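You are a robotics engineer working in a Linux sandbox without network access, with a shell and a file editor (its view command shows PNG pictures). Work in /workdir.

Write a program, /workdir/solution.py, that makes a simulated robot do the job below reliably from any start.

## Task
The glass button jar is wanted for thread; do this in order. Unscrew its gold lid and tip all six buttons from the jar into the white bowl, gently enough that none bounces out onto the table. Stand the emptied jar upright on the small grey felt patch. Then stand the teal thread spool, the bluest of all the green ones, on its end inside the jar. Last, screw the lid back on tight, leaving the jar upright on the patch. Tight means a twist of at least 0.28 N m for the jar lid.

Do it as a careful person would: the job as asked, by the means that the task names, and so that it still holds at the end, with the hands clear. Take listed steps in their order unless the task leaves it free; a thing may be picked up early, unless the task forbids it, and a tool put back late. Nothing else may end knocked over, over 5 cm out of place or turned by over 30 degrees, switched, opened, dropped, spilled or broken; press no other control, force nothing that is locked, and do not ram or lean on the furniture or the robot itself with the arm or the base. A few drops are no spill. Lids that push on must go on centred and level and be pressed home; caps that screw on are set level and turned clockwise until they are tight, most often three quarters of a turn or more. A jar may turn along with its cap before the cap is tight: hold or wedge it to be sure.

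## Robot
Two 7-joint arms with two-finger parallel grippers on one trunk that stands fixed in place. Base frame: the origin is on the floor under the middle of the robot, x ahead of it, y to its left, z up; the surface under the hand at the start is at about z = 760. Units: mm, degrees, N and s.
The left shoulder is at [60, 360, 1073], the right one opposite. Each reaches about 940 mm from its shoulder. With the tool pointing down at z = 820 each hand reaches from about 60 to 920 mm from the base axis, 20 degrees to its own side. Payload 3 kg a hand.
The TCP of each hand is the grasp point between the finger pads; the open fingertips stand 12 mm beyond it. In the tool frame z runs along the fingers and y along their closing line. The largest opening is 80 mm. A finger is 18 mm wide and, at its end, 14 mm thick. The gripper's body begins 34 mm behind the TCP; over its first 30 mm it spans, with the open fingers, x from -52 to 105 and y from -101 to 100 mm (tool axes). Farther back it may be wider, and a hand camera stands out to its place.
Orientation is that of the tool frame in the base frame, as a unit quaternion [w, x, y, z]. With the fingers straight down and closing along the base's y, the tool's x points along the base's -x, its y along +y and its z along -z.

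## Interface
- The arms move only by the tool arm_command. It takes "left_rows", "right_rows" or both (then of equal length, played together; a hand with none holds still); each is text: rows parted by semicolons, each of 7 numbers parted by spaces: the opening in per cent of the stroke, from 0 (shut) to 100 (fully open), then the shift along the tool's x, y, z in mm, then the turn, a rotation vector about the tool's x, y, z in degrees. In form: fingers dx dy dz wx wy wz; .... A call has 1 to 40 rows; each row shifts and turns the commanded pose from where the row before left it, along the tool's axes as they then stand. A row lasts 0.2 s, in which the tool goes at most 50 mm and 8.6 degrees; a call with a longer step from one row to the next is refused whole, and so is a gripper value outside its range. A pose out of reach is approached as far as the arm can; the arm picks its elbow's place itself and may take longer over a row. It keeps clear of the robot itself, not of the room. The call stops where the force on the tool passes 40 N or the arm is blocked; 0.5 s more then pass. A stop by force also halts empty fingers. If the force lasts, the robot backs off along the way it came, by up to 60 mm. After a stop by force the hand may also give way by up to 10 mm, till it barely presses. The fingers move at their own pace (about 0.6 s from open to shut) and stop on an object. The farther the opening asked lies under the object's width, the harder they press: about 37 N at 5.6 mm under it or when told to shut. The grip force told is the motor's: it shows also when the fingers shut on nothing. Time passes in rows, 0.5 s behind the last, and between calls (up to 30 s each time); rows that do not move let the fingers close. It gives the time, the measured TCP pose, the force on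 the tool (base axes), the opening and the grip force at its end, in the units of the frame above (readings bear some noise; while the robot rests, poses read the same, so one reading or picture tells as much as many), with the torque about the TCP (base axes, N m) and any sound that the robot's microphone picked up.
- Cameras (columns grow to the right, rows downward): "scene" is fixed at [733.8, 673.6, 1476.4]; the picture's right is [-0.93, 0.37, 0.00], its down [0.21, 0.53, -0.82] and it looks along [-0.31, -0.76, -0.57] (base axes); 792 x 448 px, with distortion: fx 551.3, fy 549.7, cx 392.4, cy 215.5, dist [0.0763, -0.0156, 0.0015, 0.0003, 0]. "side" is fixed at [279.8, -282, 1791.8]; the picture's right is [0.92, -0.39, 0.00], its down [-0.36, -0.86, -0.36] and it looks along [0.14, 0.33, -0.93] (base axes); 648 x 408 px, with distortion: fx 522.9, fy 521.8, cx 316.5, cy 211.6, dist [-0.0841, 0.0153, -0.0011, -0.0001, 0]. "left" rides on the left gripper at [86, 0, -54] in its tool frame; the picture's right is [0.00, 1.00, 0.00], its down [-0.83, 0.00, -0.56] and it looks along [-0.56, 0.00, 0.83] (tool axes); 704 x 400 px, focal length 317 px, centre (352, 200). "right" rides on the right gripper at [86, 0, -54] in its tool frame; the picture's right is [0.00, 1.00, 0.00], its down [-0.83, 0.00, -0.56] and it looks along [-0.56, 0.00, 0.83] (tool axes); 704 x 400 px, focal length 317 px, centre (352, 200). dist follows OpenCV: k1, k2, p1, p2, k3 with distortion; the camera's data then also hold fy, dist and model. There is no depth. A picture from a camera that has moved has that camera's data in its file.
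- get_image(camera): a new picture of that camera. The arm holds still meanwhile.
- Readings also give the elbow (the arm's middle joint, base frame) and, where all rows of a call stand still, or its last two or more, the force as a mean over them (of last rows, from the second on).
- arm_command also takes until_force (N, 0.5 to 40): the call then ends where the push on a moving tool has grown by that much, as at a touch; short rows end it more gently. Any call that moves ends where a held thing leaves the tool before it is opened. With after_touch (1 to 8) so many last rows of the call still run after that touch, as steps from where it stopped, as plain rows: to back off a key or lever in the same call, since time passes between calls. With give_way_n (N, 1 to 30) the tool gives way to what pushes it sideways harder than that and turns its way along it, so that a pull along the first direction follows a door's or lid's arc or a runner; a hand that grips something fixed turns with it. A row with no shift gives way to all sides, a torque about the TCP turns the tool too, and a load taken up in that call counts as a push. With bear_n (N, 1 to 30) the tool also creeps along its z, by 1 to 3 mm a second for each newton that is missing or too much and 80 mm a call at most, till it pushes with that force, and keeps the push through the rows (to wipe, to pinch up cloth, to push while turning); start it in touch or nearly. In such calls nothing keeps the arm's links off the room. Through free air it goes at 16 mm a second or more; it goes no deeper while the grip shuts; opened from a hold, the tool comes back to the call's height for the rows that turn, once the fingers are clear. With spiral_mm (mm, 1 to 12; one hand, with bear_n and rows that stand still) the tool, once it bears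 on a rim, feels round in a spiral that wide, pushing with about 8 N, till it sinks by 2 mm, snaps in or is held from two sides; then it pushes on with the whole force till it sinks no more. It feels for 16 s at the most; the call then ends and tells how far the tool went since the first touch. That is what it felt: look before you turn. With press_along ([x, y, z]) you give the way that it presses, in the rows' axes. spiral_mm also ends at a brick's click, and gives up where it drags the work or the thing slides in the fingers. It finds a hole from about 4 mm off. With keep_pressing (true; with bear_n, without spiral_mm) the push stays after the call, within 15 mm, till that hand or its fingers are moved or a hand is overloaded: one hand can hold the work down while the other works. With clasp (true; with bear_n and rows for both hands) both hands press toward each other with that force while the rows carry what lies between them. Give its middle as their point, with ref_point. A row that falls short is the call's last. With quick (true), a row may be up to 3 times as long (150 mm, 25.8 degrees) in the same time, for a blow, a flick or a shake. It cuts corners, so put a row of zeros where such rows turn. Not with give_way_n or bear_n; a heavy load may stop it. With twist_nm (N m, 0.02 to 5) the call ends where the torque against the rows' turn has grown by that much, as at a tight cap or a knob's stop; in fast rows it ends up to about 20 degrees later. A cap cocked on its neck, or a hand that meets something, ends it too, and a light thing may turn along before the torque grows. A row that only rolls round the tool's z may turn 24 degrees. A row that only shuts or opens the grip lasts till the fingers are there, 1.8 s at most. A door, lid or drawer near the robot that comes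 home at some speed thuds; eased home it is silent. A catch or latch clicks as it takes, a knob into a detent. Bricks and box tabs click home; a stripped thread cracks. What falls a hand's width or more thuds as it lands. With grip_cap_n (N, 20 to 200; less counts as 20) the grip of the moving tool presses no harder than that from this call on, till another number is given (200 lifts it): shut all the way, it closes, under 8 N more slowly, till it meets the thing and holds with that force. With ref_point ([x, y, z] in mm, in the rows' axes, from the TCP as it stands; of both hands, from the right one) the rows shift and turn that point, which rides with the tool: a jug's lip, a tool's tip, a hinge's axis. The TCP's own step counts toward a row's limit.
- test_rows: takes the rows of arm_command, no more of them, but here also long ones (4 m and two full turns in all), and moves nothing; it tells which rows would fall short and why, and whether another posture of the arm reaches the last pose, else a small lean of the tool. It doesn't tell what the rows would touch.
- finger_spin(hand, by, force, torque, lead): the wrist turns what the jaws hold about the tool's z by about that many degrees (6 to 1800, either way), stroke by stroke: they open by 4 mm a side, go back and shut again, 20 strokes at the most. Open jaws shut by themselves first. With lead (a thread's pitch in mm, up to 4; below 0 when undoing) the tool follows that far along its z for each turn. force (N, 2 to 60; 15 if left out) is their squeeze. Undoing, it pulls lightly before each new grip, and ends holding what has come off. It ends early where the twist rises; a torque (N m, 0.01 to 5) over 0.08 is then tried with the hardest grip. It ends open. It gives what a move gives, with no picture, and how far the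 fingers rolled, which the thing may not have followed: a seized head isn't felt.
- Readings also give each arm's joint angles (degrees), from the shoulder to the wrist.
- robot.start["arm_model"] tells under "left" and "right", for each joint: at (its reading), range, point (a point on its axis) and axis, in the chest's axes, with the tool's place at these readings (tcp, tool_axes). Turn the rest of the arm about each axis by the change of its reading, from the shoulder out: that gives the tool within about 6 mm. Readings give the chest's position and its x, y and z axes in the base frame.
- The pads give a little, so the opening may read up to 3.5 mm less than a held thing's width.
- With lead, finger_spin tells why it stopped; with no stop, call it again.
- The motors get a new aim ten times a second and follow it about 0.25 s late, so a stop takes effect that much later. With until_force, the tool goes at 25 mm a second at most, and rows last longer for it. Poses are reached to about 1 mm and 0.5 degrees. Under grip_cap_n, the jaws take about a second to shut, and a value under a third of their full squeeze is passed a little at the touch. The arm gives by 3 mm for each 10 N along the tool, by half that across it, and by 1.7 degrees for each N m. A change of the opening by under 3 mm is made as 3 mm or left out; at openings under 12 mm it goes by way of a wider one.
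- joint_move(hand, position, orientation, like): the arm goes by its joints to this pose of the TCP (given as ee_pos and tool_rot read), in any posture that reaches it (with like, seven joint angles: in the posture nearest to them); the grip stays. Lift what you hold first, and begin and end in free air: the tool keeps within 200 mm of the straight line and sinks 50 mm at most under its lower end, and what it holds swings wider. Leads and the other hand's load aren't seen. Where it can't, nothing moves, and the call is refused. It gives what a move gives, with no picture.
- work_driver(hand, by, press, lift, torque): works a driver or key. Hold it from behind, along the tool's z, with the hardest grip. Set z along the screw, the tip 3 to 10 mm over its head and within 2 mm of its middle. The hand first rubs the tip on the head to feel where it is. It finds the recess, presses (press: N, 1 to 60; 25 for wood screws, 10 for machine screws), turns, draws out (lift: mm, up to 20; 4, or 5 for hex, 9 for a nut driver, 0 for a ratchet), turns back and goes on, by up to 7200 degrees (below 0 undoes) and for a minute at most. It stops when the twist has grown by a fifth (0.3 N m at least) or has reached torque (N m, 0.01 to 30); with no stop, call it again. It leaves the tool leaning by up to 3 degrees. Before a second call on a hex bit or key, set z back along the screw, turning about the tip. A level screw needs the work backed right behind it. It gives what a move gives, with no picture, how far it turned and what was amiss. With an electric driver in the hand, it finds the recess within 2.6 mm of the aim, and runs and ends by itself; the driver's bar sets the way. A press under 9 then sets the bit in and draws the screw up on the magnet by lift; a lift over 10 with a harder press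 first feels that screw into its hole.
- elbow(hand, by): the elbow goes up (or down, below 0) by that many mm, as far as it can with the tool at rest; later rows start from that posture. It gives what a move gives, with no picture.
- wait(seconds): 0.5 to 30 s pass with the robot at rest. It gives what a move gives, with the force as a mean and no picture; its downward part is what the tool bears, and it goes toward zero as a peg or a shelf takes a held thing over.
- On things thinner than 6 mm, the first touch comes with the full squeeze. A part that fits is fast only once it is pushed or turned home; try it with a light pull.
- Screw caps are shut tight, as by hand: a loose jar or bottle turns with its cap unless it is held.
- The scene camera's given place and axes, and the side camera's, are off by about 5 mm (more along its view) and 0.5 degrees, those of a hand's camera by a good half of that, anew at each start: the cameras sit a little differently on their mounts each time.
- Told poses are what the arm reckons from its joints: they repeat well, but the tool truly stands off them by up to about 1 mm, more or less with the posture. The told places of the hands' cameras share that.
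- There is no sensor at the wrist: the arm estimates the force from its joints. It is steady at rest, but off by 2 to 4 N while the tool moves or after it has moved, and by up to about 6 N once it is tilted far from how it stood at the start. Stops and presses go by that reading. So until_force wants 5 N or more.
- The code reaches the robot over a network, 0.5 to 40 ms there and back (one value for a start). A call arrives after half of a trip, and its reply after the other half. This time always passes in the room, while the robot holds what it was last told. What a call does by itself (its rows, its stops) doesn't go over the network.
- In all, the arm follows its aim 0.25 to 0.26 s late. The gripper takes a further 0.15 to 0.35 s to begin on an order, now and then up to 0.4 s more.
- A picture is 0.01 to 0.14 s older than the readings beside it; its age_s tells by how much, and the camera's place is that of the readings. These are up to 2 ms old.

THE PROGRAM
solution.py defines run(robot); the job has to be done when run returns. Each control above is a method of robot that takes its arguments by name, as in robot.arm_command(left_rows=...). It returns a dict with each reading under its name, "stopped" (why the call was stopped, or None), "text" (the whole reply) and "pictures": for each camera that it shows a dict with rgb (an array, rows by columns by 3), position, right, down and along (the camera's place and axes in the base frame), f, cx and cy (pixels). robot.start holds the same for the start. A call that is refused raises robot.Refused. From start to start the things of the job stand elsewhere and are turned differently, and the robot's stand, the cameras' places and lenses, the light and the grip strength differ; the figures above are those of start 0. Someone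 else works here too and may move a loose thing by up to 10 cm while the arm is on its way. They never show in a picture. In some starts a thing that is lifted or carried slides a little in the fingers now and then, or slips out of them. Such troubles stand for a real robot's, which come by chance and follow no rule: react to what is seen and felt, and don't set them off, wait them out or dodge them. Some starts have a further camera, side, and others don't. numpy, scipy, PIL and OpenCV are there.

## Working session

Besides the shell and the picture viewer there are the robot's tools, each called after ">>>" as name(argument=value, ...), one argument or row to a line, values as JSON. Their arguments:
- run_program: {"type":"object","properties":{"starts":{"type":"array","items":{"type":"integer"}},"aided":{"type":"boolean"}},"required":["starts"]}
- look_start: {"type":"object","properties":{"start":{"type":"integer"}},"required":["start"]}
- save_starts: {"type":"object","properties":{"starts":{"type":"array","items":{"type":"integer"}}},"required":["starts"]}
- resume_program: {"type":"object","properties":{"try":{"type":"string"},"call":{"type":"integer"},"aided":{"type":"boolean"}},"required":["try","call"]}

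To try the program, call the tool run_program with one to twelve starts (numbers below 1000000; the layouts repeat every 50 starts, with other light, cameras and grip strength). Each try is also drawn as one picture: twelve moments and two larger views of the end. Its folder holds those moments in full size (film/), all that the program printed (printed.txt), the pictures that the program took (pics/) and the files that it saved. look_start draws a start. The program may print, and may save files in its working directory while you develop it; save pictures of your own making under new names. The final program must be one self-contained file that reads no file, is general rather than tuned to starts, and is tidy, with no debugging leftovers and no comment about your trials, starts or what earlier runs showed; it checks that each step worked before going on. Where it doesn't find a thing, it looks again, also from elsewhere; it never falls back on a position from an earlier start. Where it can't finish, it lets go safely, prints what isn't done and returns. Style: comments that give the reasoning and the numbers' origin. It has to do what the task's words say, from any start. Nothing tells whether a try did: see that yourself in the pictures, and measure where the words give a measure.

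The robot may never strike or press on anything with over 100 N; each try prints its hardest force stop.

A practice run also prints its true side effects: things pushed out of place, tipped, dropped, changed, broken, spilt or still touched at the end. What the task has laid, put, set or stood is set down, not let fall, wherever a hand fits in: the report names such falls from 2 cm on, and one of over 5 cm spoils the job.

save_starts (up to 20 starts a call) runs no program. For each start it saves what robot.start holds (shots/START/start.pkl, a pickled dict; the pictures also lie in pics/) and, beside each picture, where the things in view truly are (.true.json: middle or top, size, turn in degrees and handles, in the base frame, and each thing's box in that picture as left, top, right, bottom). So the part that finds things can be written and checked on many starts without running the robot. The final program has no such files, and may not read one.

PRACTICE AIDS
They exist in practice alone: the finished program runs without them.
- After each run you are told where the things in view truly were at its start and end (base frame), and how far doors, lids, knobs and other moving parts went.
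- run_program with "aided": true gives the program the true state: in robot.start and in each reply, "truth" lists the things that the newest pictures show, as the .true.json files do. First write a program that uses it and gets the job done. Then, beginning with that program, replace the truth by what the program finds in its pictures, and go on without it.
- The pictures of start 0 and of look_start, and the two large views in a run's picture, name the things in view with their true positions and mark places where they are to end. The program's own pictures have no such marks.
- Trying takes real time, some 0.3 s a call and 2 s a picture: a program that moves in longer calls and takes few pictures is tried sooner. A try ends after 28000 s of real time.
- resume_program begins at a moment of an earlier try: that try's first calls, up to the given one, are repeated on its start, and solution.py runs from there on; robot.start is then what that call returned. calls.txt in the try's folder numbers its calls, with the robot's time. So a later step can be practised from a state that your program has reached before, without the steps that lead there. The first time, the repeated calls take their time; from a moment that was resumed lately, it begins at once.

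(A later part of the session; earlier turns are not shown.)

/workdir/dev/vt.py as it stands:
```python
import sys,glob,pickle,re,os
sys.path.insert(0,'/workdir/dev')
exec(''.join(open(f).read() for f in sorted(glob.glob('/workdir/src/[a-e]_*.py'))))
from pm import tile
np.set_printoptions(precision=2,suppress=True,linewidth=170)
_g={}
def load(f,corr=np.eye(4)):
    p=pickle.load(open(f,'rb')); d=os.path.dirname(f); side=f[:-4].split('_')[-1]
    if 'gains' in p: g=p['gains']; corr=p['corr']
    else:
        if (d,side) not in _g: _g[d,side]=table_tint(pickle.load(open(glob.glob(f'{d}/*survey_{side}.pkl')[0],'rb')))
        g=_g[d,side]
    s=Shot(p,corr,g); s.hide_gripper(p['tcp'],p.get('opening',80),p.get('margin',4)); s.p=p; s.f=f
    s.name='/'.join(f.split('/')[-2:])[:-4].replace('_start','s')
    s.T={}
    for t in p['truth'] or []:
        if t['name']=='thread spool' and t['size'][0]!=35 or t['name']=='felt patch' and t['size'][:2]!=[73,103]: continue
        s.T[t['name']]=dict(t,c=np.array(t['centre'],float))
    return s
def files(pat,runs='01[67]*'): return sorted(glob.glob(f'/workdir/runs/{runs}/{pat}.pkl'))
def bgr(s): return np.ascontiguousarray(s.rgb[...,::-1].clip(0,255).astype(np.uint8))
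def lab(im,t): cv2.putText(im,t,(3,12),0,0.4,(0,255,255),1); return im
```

```bash
cd /workdir && sed -n 420,790p src/f_job.py
```

```text
        # The open fingers have 8 mm to spare on each side, so look once more at each stage.
        for back in (75, 40, 0):
            T = self.jar_in(holder.shoot(), self.jar, 60)
            if T is None or apart(T[:3, 3], self.jar) > 30:
                raise Trouble("the jar is no longer where it was")
            self.set_jar(T[:3, 3])
            if back:
                holder.go(side_hold(self.jar, hold.heading, back), step=15)
        self.hold = hold
        self.descend(holder, side_hold(self.jar, hold.heading))
        self.take(holder, "jar", pose(self.jar), JAR_BALLS, 2 * JAR_R)
        self.jar = at_height((holder.pose @ holder.held)[:3, 3], self.jar[2])

    def release_jar(self):
        """Open the holder and draw it back the way it came, or upward if the arm has no room for that."""
        holder = self.holder
        if holder.cargo and self.hold:
            self.set_jar(self.jar)
        holder.fingers(80)
        self.hold = None
        back = unit(at_height(-holder.pose[:3, 2], 0))
        paths = [[moved(holder.pose, d * back + 3 * Z), moved(holder.pose, d * back + up * Z)]
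                 for d, up in ((75, 60), (45, 80), (5, 90))]
        first, last = next(filter(holder.can_follow, paths), paths[-1])
        # A stretched arm swerves by 15 mm if it sets off briskly, and would brush the jar.
        shift = (first - holder.pose)[:3, 3]
        holder.go(*(moved(holder.pose, s * s * shift) for s in np.linspace(0, 1, 30)[1:]), last, step=15)

    def see_jar_in_hand(self):
        """A carried jar may have slid or swung in the fingers; the ring on its neck shows that."""
        holder = self.holder
        shot = holder.shoot()
        T = find_held_ring(shot, holder.pose, holder.pose @ holder.held)
        if not holder.holds(2 * JAR_R):
            raise Trouble("the jar slipped")
        if T is not None:
            holder.held = np.linalg.inv(holder.pose) @ T
            holder.load = carried(holder.held, JAR_BALLS)
        return shot

    def lift_jar(self):
        """Lift the held jar clear of the table, and make sure that it has come along."""
        holder = self.holder
        self.hold = None
        holder.shift(22 * Z, step=8)
        self.see_jar_in_hand()
        if np.linalg.inv(holder.held)[2, 3] > 64:   # from 66 mm up the glass narrows and gives no hold
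            self.stand_here(holder)
            raise Trouble("the jar slid in the fingers")

    def workplaces(self, near, strokes=()):
        """Free places where both hands can work on the jar, the easy ones near the given one first."""
        jar = self.world.things.pop("jar", None)
        between = at_height(self.left.arm.shoulder + self.right.arm.shoulder, TABLE) / 2 + 330 * X
        spots = [p for p in self.free_spots((at_height(near, TABLE) + between) / 2, JAR_R + 40, 10) if apart(p, near) > 50]
        costs = [(hold.cost + apart(p, near) / 100, p) for p in spots for hold in self.holds(p, strokes)[:1]]
        if jar:
            self.world.things["jar"] = jar
        return [p for _, p in sorted(costs, key=lambda c: c[0])[:3]]

    def shift_jar(self, places):
        """Move the jar with the worker, by its lid or neck, where the holder cannot do it."""
        worker = self.worker
        top = self.jar + (LID_TOP if self.capped else JAR_H + 0.5) * Z
        holds = [top_hold(top, h, lean) for h in range(-180, 180, 30) for lean in (25, 10)]
        worker.fingers(80)
        T = holds[worker.reach([[moved(T, 80 * Z), T] for T in holds], skip=("jar",))]
        was, seen = self.jar, self.jar_in(worker.shoot(), self.jar, 60)
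        if seen is None or apart(seen[:3, 3], was) > 15:
            raise Trouble("the jar is no longer where it was")
        self.set_jar(seen[:3, 3])
        T = moved(T, self.jar - was)
        worker.go(moved(T, 30 * Z))
        self.descend(worker, T)
        self.take(worker, "jar", pose(self.jar), JAR_BALLS, 2 * LID_R if self.capped else 48)
        if places and apart(places[0], self.jar) < 45:   # so short a way needs only to clear the felt's edge
            worker.shift(7 * Z, step=3)
            self.set_down(worker, upright(worker.held, worker.pose[:3, :3], places[0]), 5)
        else:
            worker.shift(22 * Z, step=8)
            if not self.carry_jar(worker, places):
                raise Trouble("the jar cannot be carried there")
        worker.shift(70 * Z)

    # ---- step 1: the lid comes off

    def lid_hand_over(self, hold):
        """Bring the worker over the jar, at the angle where its strokes begin."""
        path = lid_work(self.jar + LID_TOP * Z, hold.heading, *hold.ends)
        self.worker.reach([path], skip=("jar",), other_q=hold.postures[-1], paired=True)
        if not self.worker.can_follow(path[1:]):
            raise Trouble("the arm has no room to turn the lid here")

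    def grip_lid(self, top):
        """Shut the worker's fingers on the lid of the held jar, and give its top's place as they feel it.

        Off centre, the two arms bend toward each other by just as much as they miss.
        """
        hands = (self.worker, self.holder)
        before = [hand.read("ee_pos") for hand in hands]
        self.take(self.worker, "lid", pose(top), LID_BALLS, 2 * LID_R)
        own, other = (hand.read("ee_pos") - p for hand, p in zip(hands, before))
        closing = unit(at_height(self.worker.pose[:3, 1], 0))
        return top + closing * np.clip((own - other) @ closing, -4, 4)

    def open_jar(self):
        worker, holder = self.worker, self.holder
        holds = self.plan_hold(OPENING)
        if not self.capped:   # the lid came off in an earlier attempt
            return self.see_lid()
        self.rest(worker)
        self.hold_jar(holds)
        heading, (start, end), holding = self.hold.heading, self.hold.ends, holder.aim
        worker.fingers(80)
        self.lid_hand_over(self.hold)
        seen = self.jar_in(worker.shoot(), self.jar, 20)
        if seen is None or not self.capped:
            raise Trouble("the lid was lost from sight")
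        top = (at_height(seen[:3, 3], self.jar[2]) + self.jar) / 2 + LID_TOP * Z   # both cameras count alike
        first = stroke(top, heading, start, end)[0]
        worker.go(moved(first, 30 * Z))
        self.descend(worker, first, 3)
        rise = PITCH * (end - start) / 360
        for turned in range(end - start, 900, end - start):
            top = self.grip_lid(top)
            poses = stroke(top, heading, start, end, rise)
            if worker.follow(poses[1:], twist=5):
                raise Trouble("the lid would not turn")
            # The thread is a little over three quarters of a turn long: from there on, try a light pull.
            top = top + rise * (turned < 360) * Z
            if turned > 340:
                if not worker.feel(moved(poses[-1], 14 * Z), step=1.5, force=7):
                    break
                worker.follow(poses[-1:], step=2)
                holder.follow([holding])   # the stop has left it where the pull took it
            worker.fingers(70)
            worker.go(*stroke(top, heading, end, start), twist=8)
        else:
            raise Trouble("the lid does not come off")
        self.capped, self.lid = False, top
        worker.go(moved(worker.pose, 20 * Z), moved(worker.pose, 30 * Z + 45 * toward(heading)), step=15)
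        self.put_aside(worker, self.lid_spots())

    def lid_spots(self):
        """Free places for the lid, the handy ones first.

        It should not lie in the way of the hand that will hold the jar on the felt, and the other
        hand should reach it with ease.
        """
        felt = self.felt[:3, 3]
        spots = self.free_spots((felt + self.worker.pose[:3, 3]) / 2, 72, 20)
        for hold in self.holds(felt, CLOSING)[:1]:
            corridor = np.linspace(felt, felt - 260 * toward(hold.heading), 10)
            picks = [[top_hold(p + LID_H * Z, h)] for p in spots for h in range(0, 360, 60)]
            easy = {i // 6 for cost, i, _ in hold.holder.other.rank(picks, other_q=hold.holder.arm.postures(hold.holder.rest_pose)[0]) if cost < 6}
            order = sorted(range(len(spots)), key=lambda i: (i not in easy, apart(corridor, spots[i]).min() < 150))
            spots = [spots[i] for i in order]
        return spots

    def put_aside(self, hand, spots):
        """Lay the lid or the spool on one of these spots, the first ones by preference."""
        R, held = hand.pose[:3, :3], hand.held
        if hand.cargo == "lid":
            level, height = swing(R @ held[:3, 2], Z) @ R, LID_H
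        else:   # the spool lies stable on its side, so it is put down that way
            R = min((tool(0, lean) for lean in range(-60, 61, 5)), key=lambda R: abs(R[2] @ held[:3, 2]))
            level, height = swing(R @ held[:3, 2], unit(at_height(R @ held[:3, 2], 0))) @ R, SPOOL_R + 0.5
        goals = [spun(pose(p + height * Z - level @ held[:3, 3], level), p, a)
                 for p in spots for a in range(0, 360, 30)]
        paths = [[moved(T, 45 * Z), moved(T, 6 * Z)] for T in goals]
        bias = np.arange(len(paths)) // 12 * 0.3
        if hand.cargo == "spool":   # it is to lie so that its end is easy to take next
            ends = [spool_hold(*(T @ held)[:3, [3, 2]].T) for T in goals]
            costs = {i: cost for cost, i, _ in hand.rank([[backed(T, 75), T] for T in ends], load=NO_LOAD)}
            bias += [costs.get(i, 30) for i in range(len(goals))]
        self.set_down(hand, goals[hand.reach(paths, bias=bias)])
        hand.shift(80 * Z)

    # ---- step 2: the buttons go into the bowl

    def pour(self):
        holder = self.holder
        if holder.cargo != "jar":
            self.see_bowl()
            holds = self.plan_hold(())
            self.rest(self.worker)
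            self.hold_jar(holds)
        self.rest(self.worker)
        self.lift_jar()
        doubt = True
        for _ in range(4):
            way, carry = self.plan_pour()
            holder.go(*carry, step=18, twist=5)
            if self.tip(way, doubt):
                return
            was = self.bowl
            self.see_bowl()
            self.rest(self.worker)
            doubt = apart(self.bowl, was) > 10   # if it is where it was, the holder just can't see it
        raise Trouble("the bowl does not stay in its place")

    def tip(self, way, doubt):
        """Tip the jar out and right it again. Tells whether that was done.

        Up to 100 degrees the buttons stay in, and the holder's camera checks the bowl past the jar.
        """
        holder = self.holder
        for stage in (0, 6, 10):
            shot = self.see_jar_in_hand()
            holder.hide_load(shot)
            bowl, _ = find_bowl(shot, self.bowl, 15, least=0.3)
            if bowl is not None:
                self.set_bowl(bowl[:3, 3])
            poses = pouring(self.bowl, *way, holder.held)
            if bowl is None and doubt:
                holder.go(*poses[stage::-1], step=20, twist=7)
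                return False
            holder.go(*poses[stage + 1:{0: 7, 6: 11, 10: 12}[stage]], step=15, twist=5)
        holder.go(*poses[12:], step=5, twist=1.5)
        holder.go(poses[-2], poses[-1], poses[-2], poses[-1], twist=5)   # a little rocking frees a jam in the neck
        holder.go(*poses[::-1], step=20, twist=7)
        self.see_jar_in_hand()
        return True

    def plan_pour(self):
        """The handiest direction and roll for tipping, and the way to where the tipping begins."""
        holder = self.holder
        ways = [(h, roll) for h in range(-180, 180, 20) for roll in (-75, -50, -25, 0, 25, 50, 75)]
        tips = [pouring(self.bowl, *way, holder.held) for way in ways]
        ways, costs, paths = zip(*[(way, cost, path + tip[1:]) for way, tip in zip(ways, tips)
                                   for cost, path in self.level_paths(holder, tip[:1])])
        clear = []
        for cost, i, postures in holder.rank(paths, True, costs, skip=("bowl",)):
            # Jar and arm must keep off the bowl on their way there; only when tipped may the jar dip in.
            carry = len(densify([holder.pose, *paths[i][:4]], 45, 12))
            cost += holder.strain(postures[None, 1:carry])[0] / 2
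            if np.isfinite(cost + holder.strain(postures[None, carry:], load=NO_LOAD)[0]):
                clear.append((cost, i))
        for _, i in sorted(clear):
            if holder.can_follow(paths[i]):
                return ways[i], paths[i][:4]
        raise Trouble("no way to pour from this hold")

    # ---- step 3: the jar stands on the felt

    def felt_places(self):
        """The felt's middle, or a place along it if only that lets both hands work there later."""
        middle, along = self.felt[:3, 3], self.felt[:3, 0]
        # The jar's base has 19 mm to spare along the felt.
        return next(([p] for p in (middle, middle + 14 * along, middle - 14 * along) if self.holds(p, CLOSING)), [middle])

    def check_empty(self):
        """Look straight down into the jar on the felt, and tip it again if a button stayed in."""
        self.jar_to_felt()
        for _ in range(2):
            if not buttons_in(self.worker.look(self.jar + LID_TOP * Z, 150, (0,)), self.jar):
                return
            self.pour()
            self.jar_to_felt()
        print("The jar was tipped three times; what may still show in it is taken for a glint on the glass.")

    def jar_to_felt(self):
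        holder = self.holder
        for inset in (29, 29, 29, 26, 20):   # its foot has a radius of 29 mm; at last, most of it has to do
            self.see_felt()
            if holder.cargo != "jar":
                self.see_jar()
                if self.on_felt(self.jar, inset):
                    return
                self.shift_jar([self.felt[:3, 3]] if self.capped else self.felt_places())
                continue
            self.rest(self.worker)
            if not (self.carry_jar(holder, self.felt_places())
                    or self.carry_jar(holder, self.workplaces(self.felt[:3, 3]))
                    or self.carry_jar(holder, self.free_spots(holder.pose[:3, 3], JAR_R + 20))):
                raise Trouble("nowhere to stand the jar")
            self.release_jar()
            self.rest(holder)
        raise Trouble("the jar is not on the felt")

    # ---- step 4: the spool stands in the jar

    def spool_grips(self):
        """Holds on the spool as it lies or stands: (tool pose, spool pose, fit for the jar).

        A hold fit for the jar is on the end that will be the top. The spool's z points to that end.
        """
        centre, axis = self.spool[:3, 3], self.spool[:3, 2]
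        if abs(axis[2]) > 0.5:
            return [(pads_at(centre + (SPOOL_L / 2 - 3) * Z, tool(h, 40)), pose(centre), True)
                    for h in range(0, 360, 30)]
        taken, grips = obstacles_round(self.shot, self.spool) - centre, []
        for top in (axis, -axis):
            lengthwise, across = taken @ top, taken @ np.cross(Z, top)
            for at, lean in ((SPOOL_L / 2 - 1, 30), (SPOOL_L / 2 - 1, 36), (0, 0), (0, 15), (0, 30), (8, 36), (8, 42)):
                # A slanting finger covers this much; it is 14 mm thick and stands off by 3.5.
                if ((lengthwise > at - 15) & (lengthwise < at + 11 + lean / 3) & (abs(across) < 37.5)).sum() < 6:
                    grips.append((spool_hold(centre, top, at, lean), pose(centre, swing(Z, top)), at > 20))
        return grips

    def roll_spool(self):
        """Roll the spool away from its neighbours under the shut fingertips, to make room."""
        worker, centre, axis = self.worker, self.spool[:3, 3], self.spool[:3, 2]
        taken, across = obstacles_round(self.shot, self.spool) - centre, np.cross(Z, axis)
        beside = taken[abs(taken @ axis) < SPOOL_L / 2] @ across
        gaps = [np.sort(np.append(side * beside[side * beside > 0], [90] * 4))[3] for side in (1, -1)]
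        out = across if gaps[0] > gaps[1] else -across
        # The spool goes half as far as the fingertips, and 24 mm is all that their width allows.
        distance = min(24, 42 - min(gaps), abs(gaps[0] - gaps[1]) / 2)
        if distance < 3:
            raise Trouble("there is no room round the spool")
        paths = []
        for R in [tool(heading_of(top), lean) for top in (axis, -axis) for lean in (10, -10, -20, -30, -36, -42)]:
            tip = min(PAD_CORNERS @ R.T, key=lambda corner: corner[2])
            T = pose(centre + SPOOL_R * Z - distance / 2 * out - tip, R)
            end = moved(T, 2 * distance * out)
            paths.append([backed(T, 60), moved(T, 5 * Z), T, end, moved(backed(end, 45), 20 * Z)])
        worker.fingers(0)
        path = paths[worker.reach(paths, skip=("spool",))]
        shift = self.spool_shift()
        worker.go(moved(path[1], shift), step=15)
        if not worker.feel(moved(path[2], shift - 6 * Z), step=1, force=5):
            raise Trouble("the fingertips missed the spool")
        # 1.8 mm into the arm's give are about 6 N: enough for the pads to drive it.
        press = moved(worker.pose, -1.8 * Z)
        worker.follow([press, moved(press, 2 * distance * out), moved(press, 2 * distance * out + 5 * Z)], step=4)
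        worker.go(moved(backed(worker.pose, 45), 20 * Z))
        self.set_spool(moved(self.spool, distance * out))

    def spool_shift(self):
        """A last look from the hand's present pose: how far the spool is from where it was taken to be."""
        shot = self.worker.shoot()
        T, share = fit_outline([(shot, tealness(shot, self.divide))], SPOOL_SHAPE, self.spool, ON_TABLE, 8)
        if share < 0.4 or apart(T[:3, 3], self.spool[:3, 3]) > 8:
            raise Trouble("the spool is no longer where it was")
        shift = T[:3, 3] - self.spool[:3, 3]
        self.set_spool(T)
        return shift

    def pick_spool(self):
        """Pick the spool up, and tell whether the hold is fit for the jar."""
        worker = self.worker
        for _ in range(4):
            self.see_spool()
            grips = self.spool_grips()
            paths = [[backed(T, 55), T] for T, _, _ in grips]
            if worker.rank(paths, skip=("spool",)):
                break
            self.roll_spool()
        worker.fingers(42)
        T, spool, fit = grips[worker.reach(paths, skip=("spool",), bias=[10 * (not g[2]) for g in grips])]
        shift = self.spool_shift()
        worker.go(moved(backed(T, 35), shift))
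        self.descend(worker, moved(T, shift), 6)
        self.take(worker, "spool", moved(spool, shift), SPOOL_BALLS, 2 * SPOOL_R)
        worker.go(moved(worker.pose, 12 * Z), moved(backed(worker.pose, 45), 25 * Z), step=12)
        self.see_spool_in_hand(worker.shoot())
        return fit

    def see_spool_in_hand(self, *shots):
        worker = self.worker
        # In the hand's shadow it looks less blue by up to 0.15.
        T, share = fit_outline([(shot, tealness(shot, self.divide - 0.15)) for shot in shots], SPOOL_SHAPE,
                               worker.pose @ worker.held, (4, 4, 4, 6, 6, 6), 8)
        if share < 0.3 or not worker.holds(2 * SPOOL_R):
            raise Trouble("the spool slipped")
        worker.held = np.linalg.inv(worker.pose) @ T
        worker.load = carried(worker.held, SPOOL_BALLS)

    def over_mouth(self, R, clearance):
        """Tool pose with the held spool upright over the jar, its lower end so far above the rim."""
```

```bash
cd /workdir && sed -n 790,1111p src/f_job.py
```

```text
        """Tool pose with the held spool upright over the jar, its lower end so far above the rim."""
        return upright(self.worker.held, R, self.jar + (JAR_H + clearance + STUB + SPOOL_L / 2) * Z)

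    def into_mouth(self, R):
        """The same, lowered until the pads are just above the rim: they don't fit through it."""
        T = self.over_mouth(R, 0)
        lowest = (PAD_CORNERS @ T[:3, :3].T + T[:3, 3])[:, 2].min()
        return moved(T, (self.jar[2] + JAR_H + 1.5 - lowest) * Z)

    def line_up(self, R):
        """Bring the held spool upright over the middle of the mouth, where it has 2.5 mm of play.

        A camera judges well only across its view. So the holder looks on from the side, and
        the ring, which both see, ties the two pictures together.
        """
        worker, holder = self.worker, self.holder
        ahead = heading_of(R[:, 2])
        sides = [(ahead + side * angle, slant) for side in (1, -1) for angle in (90, 110, 130) for slant in (60, 70)]
        try:
            holder.reach([[holder.view(self.jar + (JAR_H + 10) * Z, 240, h + flip, -slant if flip else slant)]
                         for h, slant in sides for flip in (0, 180)])
        except Trouble:
            pass   # one view has to do; the way down is felt for in any case
        for _ in range(5):
            shots = [worker.shoot(), holder.shoot()]
            shots[1].hide_gripper(worker.pose, worker.read("opening"), 3)
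            rings = [find_ring(shot, self.jar[2], self.jar, 30, (5, 5, 2, 0.01, 0.01, 0.01)) for shot in shots]
            if rings[0] is None:
                raise Trouble("the jar is no longer where it was")
            self.set_jar(rings[0][:3, 3])
            if rings[1] is None:
                shots.pop()
            else:
                shots[1].frame = moved(shots[1].frame, (rings[0] - rings[1])[:3, 3])
            self.see_spool_in_hand(*shots)
            T = self.over_mouth(R, 8)
            if np.linalg.norm(T[:3, 3] - worker.pose[:3, 3]) < 0.8:
                break
            worker.go(T, step=8)

    def insert_spool(self):
        worker = self.worker
        for _ in range(4):
            if self.pick_spool():
                break
            self.put_aside(worker, self.free_spots((self.jar + self.spool[:3, 3]) / 2, 72))
        else:
            raise Trouble("no hold on the spool's end")
        turns = [tool(h, 60) for h in range(0, 360, 20)]
        R = turns[worker.reach([[self.over_mouth(R, 35), self.into_mouth(R)] for R in turns], skip=("jar",))]
        # The camera is under the hand now. 15 mm over the rim it still clears the jar, wherever
        # that may be, and sees the spool and the ring in one picture.
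        worker.go(self.over_mouth(R, 15), step=10)
        self.line_up(R)
        self.descend(worker, self.into_mouth(R), 4)
        worker.fingers(55)
        worker.go(moved(worker.pose, 25 * Z), moved(backed(worker.pose, 50), 60 * Z))
        self.spool = pose(self.jar)
        self.rest(self.holder)

    def rock_jar(self):
        """Stand a leaning spool up. With the jar on its side the spool comes to lie along the glass,
        and it stays there while the jar is slowly stood up again."""
        holder = self.holder
        holds = self.plan_hold(())
        self.rest(self.worker)
        self.hold_jar(holds)
        self.lift_jar()
        paths = [laying_over(holder.pose @ holder.held, h, holder.held) for h in range(0, 360, 30)]
        ranked = holder.rank(paths, from_here=True, bias=[(path[-1][2, 3] - TABLE) / 30 for path in paths])
        path = next((paths[i] for _, i, _ in ranked if holder.can_follow(paths[i])), None)
        if path is None:
            raise Trouble("no room to rock the jar")
        holder.go(*path, step=10, twist=4)
        holder.go(*path[::-1], step=6, twist=2.5)
        self.see_jar_in_hand()
        self.stand_here(holder)
        self.release_jar()
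        self.rest(holder)

    def spool_to_jar(self):
        self.rest(self.holder)
        self.jar_to_felt()
        if self.spool_in_jar() is None:
            self.insert_spool()
        self.keep_spool_upright()

    def keep_spool_upright(self):
        for _ in range(3):
            lean = self.spool_in_jar()
            if lean is None:
                raise Trouble("the spool is not in the jar")
            if lean < 2.5:
                return
            self.rock_jar()
        raise Trouble("the spool leans in the jar")

    def spool_in_jar(self):
        self.see_jar()
        return spool_lean(self.worker.look(self.jar + JAR_H * Z, 200, (0,)), self.jar)

    # ---- step 5: the lid goes back on

    def pick_lid(self):
        worker = self.worker
        self.see_lid()
        worker.fingers(80)
        holds = [top_hold(self.lid, h) for h in range(0, 360, 30)]
        T = holds[worker.reach([[moved(T, 80 * Z), moved(T, 3 * Z)] for T in holds], skip=("lid",))]
        was, shot = self.lid, worker.shoot()
        seen = find_lid(shot, was[2], was, 40, slack=(5, 5, 1, 0.01, 0.01, 0.01))
        if seen is None or apart(seen[:3, 3], was) > 15:
            raise Trouble("the lid is no longer where it was")
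        self.set_lid(seen[:3, 3])
        worker.go(moved(T, self.lid - was + 25 * Z))
        self.descend(worker, moved(T, self.lid - was), 3)
        self.take(worker, "lid", pose(self.lid), LID_BALLS, 2 * LID_R)
        worker.shift(60 * Z, step=12)
        if open_side_up(shot, seen[:3, 3]):
            self.pass_lid()
            raise Trouble("the lid lay open side up and had to be turned over")

    def pass_lid(self):
        """Turn the held lid over: the other hand takes it from the far face and becomes the worker."""
        giver, taker = self.worker, self.holder
        middle = (giver.arm.shoulder + taker.arm.shoulder) / 2 + 400 * X
        across = swing(Z, unit(taker.arm.shoulder - giver.arm.shoulder))
        over = pose(-LID_H * Z, turn(X, 180))
        closing = heading_of((giver.held @ over)[1, :3])   # the two pairs of fingers are to cross
        holds = [top_hold(np.zeros(3), closing + flip, 0) for flip in (0, 180)]
        lids = [pose(middle, turn(Z, yaw) @ across @ turn(Z, roll)) for yaw in (-25, 0, 25) for roll in range(0, 360, 30)]
        gives = [[lid @ np.linalg.inv(giver.held @ over)] for lid in lids]
        takes = [[[lid @ moved(T, 100 * Z), lid @ T] for T in holds] for lid in lids]
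        costs = {i: cost + more for cost, i, way in giver.rank(gives)
                 for more, _, _ in taker.rank(takes[i], other_q=way[-1], paired=True)[:1]}
        i = giver.reach(gives, bias=[costs.get(i, 100) for i in range(len(lids))])
        taker.fingers(80)
        T = takes[i][taker.reach(takes[i], paired=True)][-1]
        taker.go(backed(T, 25))
        self.descend(taker, T, 3)
        self.take(taker, "lid", lids[i], LID_BALLS, 2 * LID_R)
        giver.fingers(80)
        self.worker, self.holder = taker, giver
        giver.shift(90 * T[:3, 2], step=15)
        self.rest(giver)

    def seat_lid(self):
        """Set the held lid level on the neck, by the holder's camera, and give its top's place."""
        worker, holder = self.worker, self.holder
        self.see_jar_in_hand()
        neck = (holder.pose @ holder.held)[:3] @ (0, 0, RING_H, 1)
        top = at_height(neck, self.jar[2] + LID_TOP + 3)   # the lid rests 3 mm above where it is tight
        R = worker.pose[:3, :3]
        # 20 mm higher its skirt, 12 mm deep, clears the rim even if the lid has swung in the fingers.
        worker.go(upright(worker.held, R, top + 40 * Z))
        worker.go(upright(worker.held, R, top + 20 * Z), step=8)
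        for _ in range(4):
            shot = holder.shoot()
            shot.hide_gripper(worker.pose, worker.read("opening"), 2)
            T, share = fit_outline([(shot, goldness(shot))], LID_SHAPE, worker.pose @ worker.held, (3, 3, 3, 5, 5, 5), 6)
            if share < 0.4 or not worker.holds(2 * LID_R):
                raise Trouble("the lid slipped")
            worker.held = np.linalg.inv(worker.pose) @ T
            if apart(T[:3, 3], top) < 0.7 and angle_between(T[:3, 2], Z) < 1.5:
                break
            worker.go(upright(worker.held, R, top + 16 * Z), step=8)
        touched = worker.feel(upright(worker.held, R, top - 5 * Z), step=1, force=5)
        if touched and (worker.pose @ worker.held)[2, 3] > top[2] + 3:   # it has only 1.5 mm of play on the rim
            worker.follow([worker.pose], bear_n=6, spiral_mm=3, press_along=(-worker.pose[2, :3]).tolist())
            worker.aim = worker.pose
        rest = (worker.pose @ worker.held)[:3, 3]
        if not touched or rest[2] > top[2] + 3:
            worker.shift(25 * Z, step=5)
            raise Trouble("the lid does not sit on the neck")
        return rest

    def close_jar(self):
        self.rest(self.holder)
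        self.see_jar()
        if not self.capped:   # the last chance to look inside
            self.keep_spool_upright()
        holds = self.plan_hold(CLOSING)
        worker, holder = self.worker, self.holder
        self.rest(holder)
        if not self.capped:   # otherwise it is on from an earlier attempt
            self.pick_lid()
        self.lid_hand_over(holds[0])
        self.hold_jar(holds)
        self.lid_hand_over(self.hold)
        if self.capped:
            top = self.jar + (LID_TOP + 1.5) * Z
            worker.fingers(80)
            worker.go(moved(stroke(top, self.hold.heading, *self.hold.ends)[0], 30 * Z))
        else:
            top = self.seat_lid()
            worker.fingers(70)
            self.capped = True
        twist = self.screw_down(top)
        worker.fingers(80)
        worker.go(moved(worker.pose, 35 * Z), moved(worker.pose, 80 * Z + 25 * toward(self.hold.heading)))
        shot = holder.shoot()
        T, share = fit_outline([(shot, goldness(shot))], CAPPED_SHAPE, pose(self.jar + LID_TOP * Z), ANY_WAY, 6)
        self.release_jar()
        # A cocked lid feels tight too, but it slants and stands high.
        if share > 0.5 and (angle_between(T[:3, 2], Z) > 6 or T[2, 3] > self.jar[2] + LID_TOP + 2.5):
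            self.open_jar()
            raise Trouble("the lid sat crooked")
        if twist < 1.5 * TIGHT:
            raise Trouble("the lid is not tight")
        print(f"The lid is tightened to about {twist:.2f} N m.")
        self.let_go()

    def screw_down(self, top):
        """Turn the lid clockwise until it is tight, and give the greatest twist that was felt.

        The hands feel the twist with opposite signs; their mean is good to about 0.1 N m. It grows
        by 0.02 N m a degree, and from 0.7 on the fingers slip, so the aim is 0.6.
        """
        worker, holder = self.worker, self.holder
        heading, (start, end) = self.hold.heading, self.hold.ends
        lowest, best, unloaded = self.jar[2] + LID_TOP, 0.0, []

        def reading():
            return (worker.read("moment")[2] - holder.read("moment")[2]) / 2

        for _ in range(720 // (start - end)):
            worker.go(top_hold(top, heading + 180 + start), twist=8, step=8)
            top = self.grip_lid(top)
            unloaded.append(reading())
            sink = max(PITCH * (end - start) / 360, lowest - top[2])
            worker.follow(stroke(top, heading, start, end, sink)[1:], twist=5, twist_nm=0.3)
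            angle, beyond = (heading_of(worker.aim[:3, 1]) - 90 - heading) % 360 - 180, 0
            # From the first resistance on, go by small steps and read the twist after each.
            while True:
                twist = reading() - np.median(unloaded)
                best = max(best, twist)
                if best > 0.6 or beyond > 14:
                    return best
                if angle < end + 1:
                    break
                step = min(3 if twist > 0.15 else 8, angle - end)
                angle -= step
                beyond += step * (best > 1.5 * TIGHT)
                worker.follow([top_hold(top + sink * Z, heading + 180 + angle)])
            top = top + sink * Z
            worker.fingers(70)
            worker.go(*stroke(top, heading, angle, start), twist=8)
        return best

    # ---- when something goes wrong

    def free_worker(self):
        worker = self.worker
        if worker.cargo and worker.holds(worker.width):
            if worker.cargo == "jar":
                self.stand_here(worker)
            elif worker.cargo == "spool" or not self.on_neck():
                worker.shift(40 * Z, step=10)
                self.put_aside(worker, self.free_spots(worker.pose[:3, 3], 72))
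        if worker.cargo:
            worker.fingers(80)
        if worker.pose[2, 3] < TABLE + 170:
            worker.shift(70 * Z)

    def on_neck(self):
        """Whether the lid in the worker's fingers is down on the jar."""
        top = (self.worker.pose @ self.worker.held)[:3, 3]
        return apart(top, self.jar) < 10 and top[2] < self.jar[2] + LID_TOP + 8

    def free_holder(self):
        holder = self.holder
        if holder.cargo and holder.holds(holder.width) and self.hold is None:
            if not self.carry_jar(holder, self.free_spots(holder.pose[:3, 3], JAR_R + 20)):
                self.stand_here(holder)
        if holder.pose[2, 3] < TABLE + 100:
            self.release_jar()
        elif holder.cargo:
            holder.fingers(80)

    def stand_here(self, hand):
        below = at_height((hand.pose @ hand.held)[:3, 3], TABLE + FELT_H)
        self.set_down(hand, upright(hand.held, hand.pose[:3, :3], below))

    def let_go(self):
        """Put down whatever is still held and bring both hands clear."""
        acts = [self.free_worker, self.free_holder, lambda: self.rest(self.worker), lambda: self.rest(self.holder)]
        for _ in range(4):   # one arm may have been in the other's way
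            if all([self.attempt("letting go", act) for act in acts]):
                break
        self.worker, self.holder = self.left, self.right

    def attempt(self, name, step):
        try:
            step()
            return True
        except (Trouble, self.worker.robot.Refused) as trouble:
            print(f"While {name}: {trouble}")
            return False

    def persist(self, name, step):
        """Try a step until it works, each time anew with empty hands. Tells whether it did."""
        for _ in range(8):
            if self.attempt(name, step):
                return True
            self.let_go()
            if self.left.cargo or self.right.cargo:
                break
        return False


def run(robot):
    job = Job(robot)
    steps = [("finding the things", job.survey), ("unscrewing the lid", job.open_jar),
             ("tipping the buttons into the bowl", job.pour), ("standing the emptied jar on the felt", job.check_empty),
             ("standing the spool in the jar", job.spool_to_jar), ("screwing the lid on", job.close_jar),
             ("leaving the jar on the felt", job.jar_to_felt)]
    for number, (name, step) in enumerate(steps):
        if not job.persist(name, step):
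            print("Not done:", ", ".join(name for name, _ in steps[number:]))
            return
    job.let_go()
    print("Done.")
```

```bash
cd /workdir && ls runs | tail -12; ls runs/049_start79; grep -n "" runs/049_start79/poses.txt | sed -n 130,152p | cut -c1-260; cat dev/gaps.py
```

```text
047_start83
047_start86
047_start87
048_start50
049_start50
049_start51
049_start52
049_start54
049_start60
049_start63
049_start65
049_start79
003_survey_left.pkl
005_survey_left.pkl
008_survey_right.pkl
010_survey_right.pkl
013_survey_left.pkl
015_survey_left.pkl
018_survey_right.pkl
020_survey_right.pkl
023_survey_left.pkl
025_survey_left.pkl
028_survey_right.pkl
030_survey_right.pkl
034_see_jar_left.pkl
036_calibrate_left.pkl
039_calibrate_left.pkl
042_calibrate_left.pkl
045_see_felt_left.pkl
047_see_bowl_left.pkl
049_see_jar_left.pkl
054_calibrate_right.pkl
057_calibrate_right.pkl
060_calibrate_right.pkl
066_see_jar_left.pkl
074_hold_jar_right.pkl
076_hold_jar_right.pkl
078_hold_jar_right.pkl
087_open_jar_left.pkl
118_see_jar_in_hand_right.pkl
121_see_jar_in_hand_right.pkl
123_see_jar_in_hand_right.pkl
125_see_jar_in_hand_right.pkl
130_see_jar_in_hand_right.pkl
133_see_felt_left.pkl
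137_see_jar_in_hand_right.pkl
149_see_felt_left.pkl
151_see_jar_left.pkl
153_check_empty_left.pkl
155_see_felt_left.pkl
157_see_jar_left.pkl
159_see_jar_left.pkl
161_spool_in_jar_left.pkl
163_see_spool_left.pkl
167_spool_shift_left.pkl
173_see_spool_left.pkl
176_spool_shift_left.pkl
181_pick_spool_left.pkl
189_see_spool_left.pkl
192_spool_shift_left.pkl
197_pick_spool_left.pkl
205_line_up_left.pkl
206_line_up_right.pkl
208_line_up_left.pkl
209_line_up_right.pkl
222_see_jar_left.pkl
224_spool_in_jar_left.pkl
226_see_jar_left.pkl
228_see_jar_left.pkl
230_spool_in_jar_left.pkl
232_see_jar_left.pkl
234_see_lid_left.pkl
238_pick_lid_left.pkl
254_hold_jar_right.pkl
256_hold_jar_right.pkl
258_hold_jar_right.pkl
264_see_jar_in_hand_right.pkl
267_seat_lid_right.pkl
269_seat_lid_right.pkl
271_seat_lid_right.pkl
273_seat_lid_right.pkl
305_close_jar_right.pkl
317_see_felt_left.pkl
319_see_jar_left.pkl
calls.txt
film
film.png
jms.pk
log.txt
pics
poses.txt
printed.txt
solution.py
state_0_survey.st
state_114_pour.st
state_130_check_empty.st
state_153_spool_to_jar.st
state_224_close_jar.st
state_314_jar_to_felt.st
state_63_open_jar.st
130:180 arm_c L [776.7,104.7,853.1] o34.4 F[-1.4,0.0,-2.7] M[0.05,-0.16,-0.01] q[22,54,-3,68,3,58,-41] R [300.1,-499.9,1150.1] o80.0 F[0.2,-2.8,-0.1] M[0.22,-0.02,-0.07] q[-34,-34,5,137,-1,102,-11]
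131:182 joint L [772.4,182.3,839.1] o34.4 F[-0.1,0.5,-1.2] M[-0.06,0.05,-0.03] q[14,49,0,79,1,52,-76] R [300.2,-499.9,1150.0] o80.0 F[0.2,-3.4,0.3] M[0.22,-0.01,-0.1] q[-34,-34,5,137,-1,102,-11]
132:183 joint L [755.6,255.4,827.2] o34.4 F[0.9,0.0,-1.7] M[0.0,0.08,-0.02] q[8,45,0,89,1,47,-112] R [300.1,-499.8,1150.1] o80.0 F[0.2,-2.8,0.7] M[0.15,-0.04,-0.09] q[-34,-34,5,137,-1,102,-11]
133:184 arm_c L [754.7,255.1,797.9] o34.4 F[0.0,-0.3,0.1] M[0.06,-0.01,0.05] q[8,48,0,88,1,45,-113] R [299.8,-499.9,1150.1] o80.0 F[0.0,-3.0,0.5] M[0.19,-0.09,-0.05] q[-34,-34,5,137,-1,102,-11]
134:185 arm_c L [754.9,254.3,783.2] o34.4 F[-2.2,0.2,-0.7] M[0.02,-0.21,0.04] q[8,49,0,88,0,43,-112] R [300.0,-499.9,1150.1] o80.0 F[0.3,-2.8,0.4] M[0.19,-0.08,-0.03] q[-34,-34,5,137,-1,102,-11]
135:186 arm_c L [753.8,254.9,782.8] o60.5 F[-1.6,-0.7,0.1] M[0.09,-0.13,-0.01] q[8,49,0,88,0,43,-112] R [300.0,-499.9,1150.1] o80.0 F[0.1,-2.7,0.5] M[0.17,-0.09,-0.04] q[-34,-34,5,137,-1,102,-11]
136:187 arm_c L [754.2,255.1,863.8] o60.5 F[1.2,-1.8,-1.2] M[0.15,0.08,-0.01] q[7,41,1,90,0,50,-112] R [299.9,-499.9,1150.1] o80.0 F[-0.2,-1.7,0.0] M[0.07,-0.13,0.0] q[-34,-34,5,137,-1,102,-11]
137:188 joint L [759.5,263.2,902.6] o60.5 F[1.7,-1.5,-0.6] M[0.17,0.23,-0.03] q[3,39,5,86,0,56,-113] R [300.1,-499.9,1150.0] o80.0 F[-0.2,-1.3,-0.9] M[0.06,-0.07,-0.03] q[-34,-34,5,137,-1,102,-11]
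138:190 arm_c L [760.0,263.2,902.3] o42.4 F[-0.3,-1.0,0.2] M[0.09,0.02,-0.06] q[3,39,5,86,0,56,-113] R [300.0,-499.9,1150.1] o80.0 F[-0.1,-1.4,-1.0] M[0.07,-0.05,-0.03] q[-34,-34,5,137,-1,102,-11]
139:191 joint L [725.1,210.5,830.5] o42.4 F[2.2,-1.3,-1.6] M[0.15,0.03,-0.01] q[21,40,-5,99,-42,42,-70] R [299.9,-500.0,1150.1] o80.0 F[0.0,-1.7,-1.1] M[0.09,-0.07,-0.07] q[-34,-34,5,137,-1,102,-11]
140:193 arm_c L [731.5,218.7,814.1] o42.4 F[1.5,1.2,-0.7] M[-0.14,-0.03,-0.18] q[20,43,-5,98,-42,40,-71] R [300.1,-499.8,1150.1] o80.0 F[0.3,-1.3,-0.6] M[0.01,-0.06,-0.07] q[-34,-34,5,137,-1,102,-11]
141:194 arm_c L [739.6,234.9,783.3] o42.4 F[-0.6,-0.7,-1.2] M[0.05,-0.11,-0.18] q[19,47,-6,95,-43,38,-70] R [300.0,-499.9,1150.1] o80.0 F[0.2,-1.5,-0.6] M[0.01,-0.06,-0.1] q[-34,-34,5,137,-1,102,-11]
142:195 arm_c L [739.6,234.9,783.3] o34.4 F[-0.6,-0.7,-1.4] M[0.05,-0.13,-0.16] q[19,47,-6,95,-43,38,-70] R [300.0,-499.9,1150.1] o80.0 F[0.1,-1.5,-0.6] M[0.03,-0.07,-0.1] q[-34,-34,5,137,-1,102,-11]
143:196 arm_c L [727.4,215.4,847.3] o34.4 F[0.4,0.0,-0.8] M[-0.07,0.0,-0.18] q[20,38,-4,100,-41,43,-72] R [300.2,-499.9,1150.1] o80.0 F[0.4,-1.7,-0.7] M[0.01,-0.05,-0.1] q[-34,-34,5,137,-1,102,-11]
144:198 joint L [631.4,116.6,925.4] o34.4 F[3.5,0.0,-1.2] M[0.08,0.24,-0.05] q[25,26,4,105,-27,59,-104] R [299.9,-500.0,1150.1] o80.0 F[1.0,-1.7,-0.5] M[0.04,0.0,-0.06] q[-34,-34,5,137,-1,102,-11]
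145:199 joint L [491.8,35.4,999.6] o34.4 F[2.2,-0.4,-1.6] M[0.21,0.3,-0.08] q[30,13,11,110,-11,75,-136] R [300.0,-499.9,1150.1] o80.0 F[1.4,-1.6,0.2] M[0.01,-0.01,-0.05] q[-34,-34,5,137,-1,102,-11]
146:200 joint L [452.5,197.1,947.7] o34.4 F[1.2,0.0,0.2] M[0.15,-0.09,0.09] q[19,29,10,103,-14,112,-185] R [300.2,-499.9,1150.1] o80.0 F[1.9,-1.7,0.3] M[0.02,0.04,-0.04] q[-34,-34,5,137,-1,102,-11]
147:201 arm_c L [451.8,196.9,927.8] o34.4 F[1.3,1.1,-2.0] M[0.31,0.01,0.18] q[19,31,10,104,-14,110,-184] R [300.0,-499.9,1150.1] o80.0 F[1.7,-1.6,0.3] M[0.01,0.02,-0.04] q[-34,-34,5,137,-1,102,-11]
148:202 joint L [451.8,197.0,928.2] o34.4 F[1.9,1.2,-1.7] M[0.25,0.06,0.18] q[19,31,10,104,-14,110,-184] R [409.2,-342.5,1217.0] o80.0 F[2.2,0.1,2.5] M[0.11,-0.07,-0.29] q[10,-35,11,134,-32,91,1]
149:203 joint L [451.8,196.9,928.2] o34.4 F[1.5,0.4,-1.0] M[0.27,-0.01,0.13] q[19,31,10,104,-14,110,-184] R [331.5,-46.2,1334.7] o80.0 F[2.4,0.6,-0.9] M[0.07,-0.02,-0.21] q[56,-34,14,131,-63,82,14]
150:204 joint L [451.8,197.0,928.2] o34.4 F[2.1,1.5,-1.3] M[0.17,0.02,0.31] q[19,31,10,104,-14,110,-184] R [307.4,120.9,872.2] o80.0 F[2.4,-1.8,-3.8] M[0.07,-0.32,0.27] q[74,30,5,141,-132,92,-8]
151:207 arm_c L [452.6,195.3,921.3] o34.4 F[0.3,0.4,-1.2] M[0.18,-0.09,0.1] q[19,30,11,104,-14,108,-184] R [308.2,121.2,873.0] o80.0 F[2.4,-2.1,-2.9] M[-0.01,-0.28,0.26] q[74,30,5,141,-132,92,-8]
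152:210 arm_c L [452.6,195.4,875.5] o34.4 F[1.5,-0.9,-1.1] M[0.28,-0.05,0.19] q[19,34,11,106,-15,101,-182] R [308.1,121.3,873.0] o80.0 F[2.4,-2.0,-3.0] M[-0.01,-0.3,0.24] q[74,30,5,141,-132,92,-8]
# python3 dev/gaps.py RUN...: least gap of the arms' bulk to the mapped clutter along each run
exec(open('/workdir/dev/vt.py').read())
for d in sorted(sum((glob.glob(f'/workdir/runs/{r}*') for r in sys.argv[1:]),[])):
    st=sorted(glob.glob(d+'/state_*open_jar.st'))
    if not st: continue
    _,hands,world,start=pickle.load(open(st[0],'rb')); W=World(); W.__dict__.update(world); out=[]
    rows=[(int(l.split()[0]),[np.radians(eval(x)) for x in re.findall(r'q(\[[^]]*\])',l)]) for l in open(d+'/poses.txt')]
    for k,side in enumerate(('left','right')):
        arm=Arm(start,side)
        for (c0,a),(c,b) in zip(rows,rows[1:]):
            if abs(a[k]-b[k]).max()<.01: continue
            C,R=arm.balls(np.linspace(a[k],b[k],8)); g=(W.clutter_gap(C)-R)[:,BULK]; i=np.unravel_index(g.argmin(),g.shape)
            if g.min()<0: out.append(f"{c}{side[0]}:{g.min():.0f}@{C[i[0],BULK[i[1]]].astype(int).tolist()}".replace(' ',''))
    print(d[14:],*out[:9])
```

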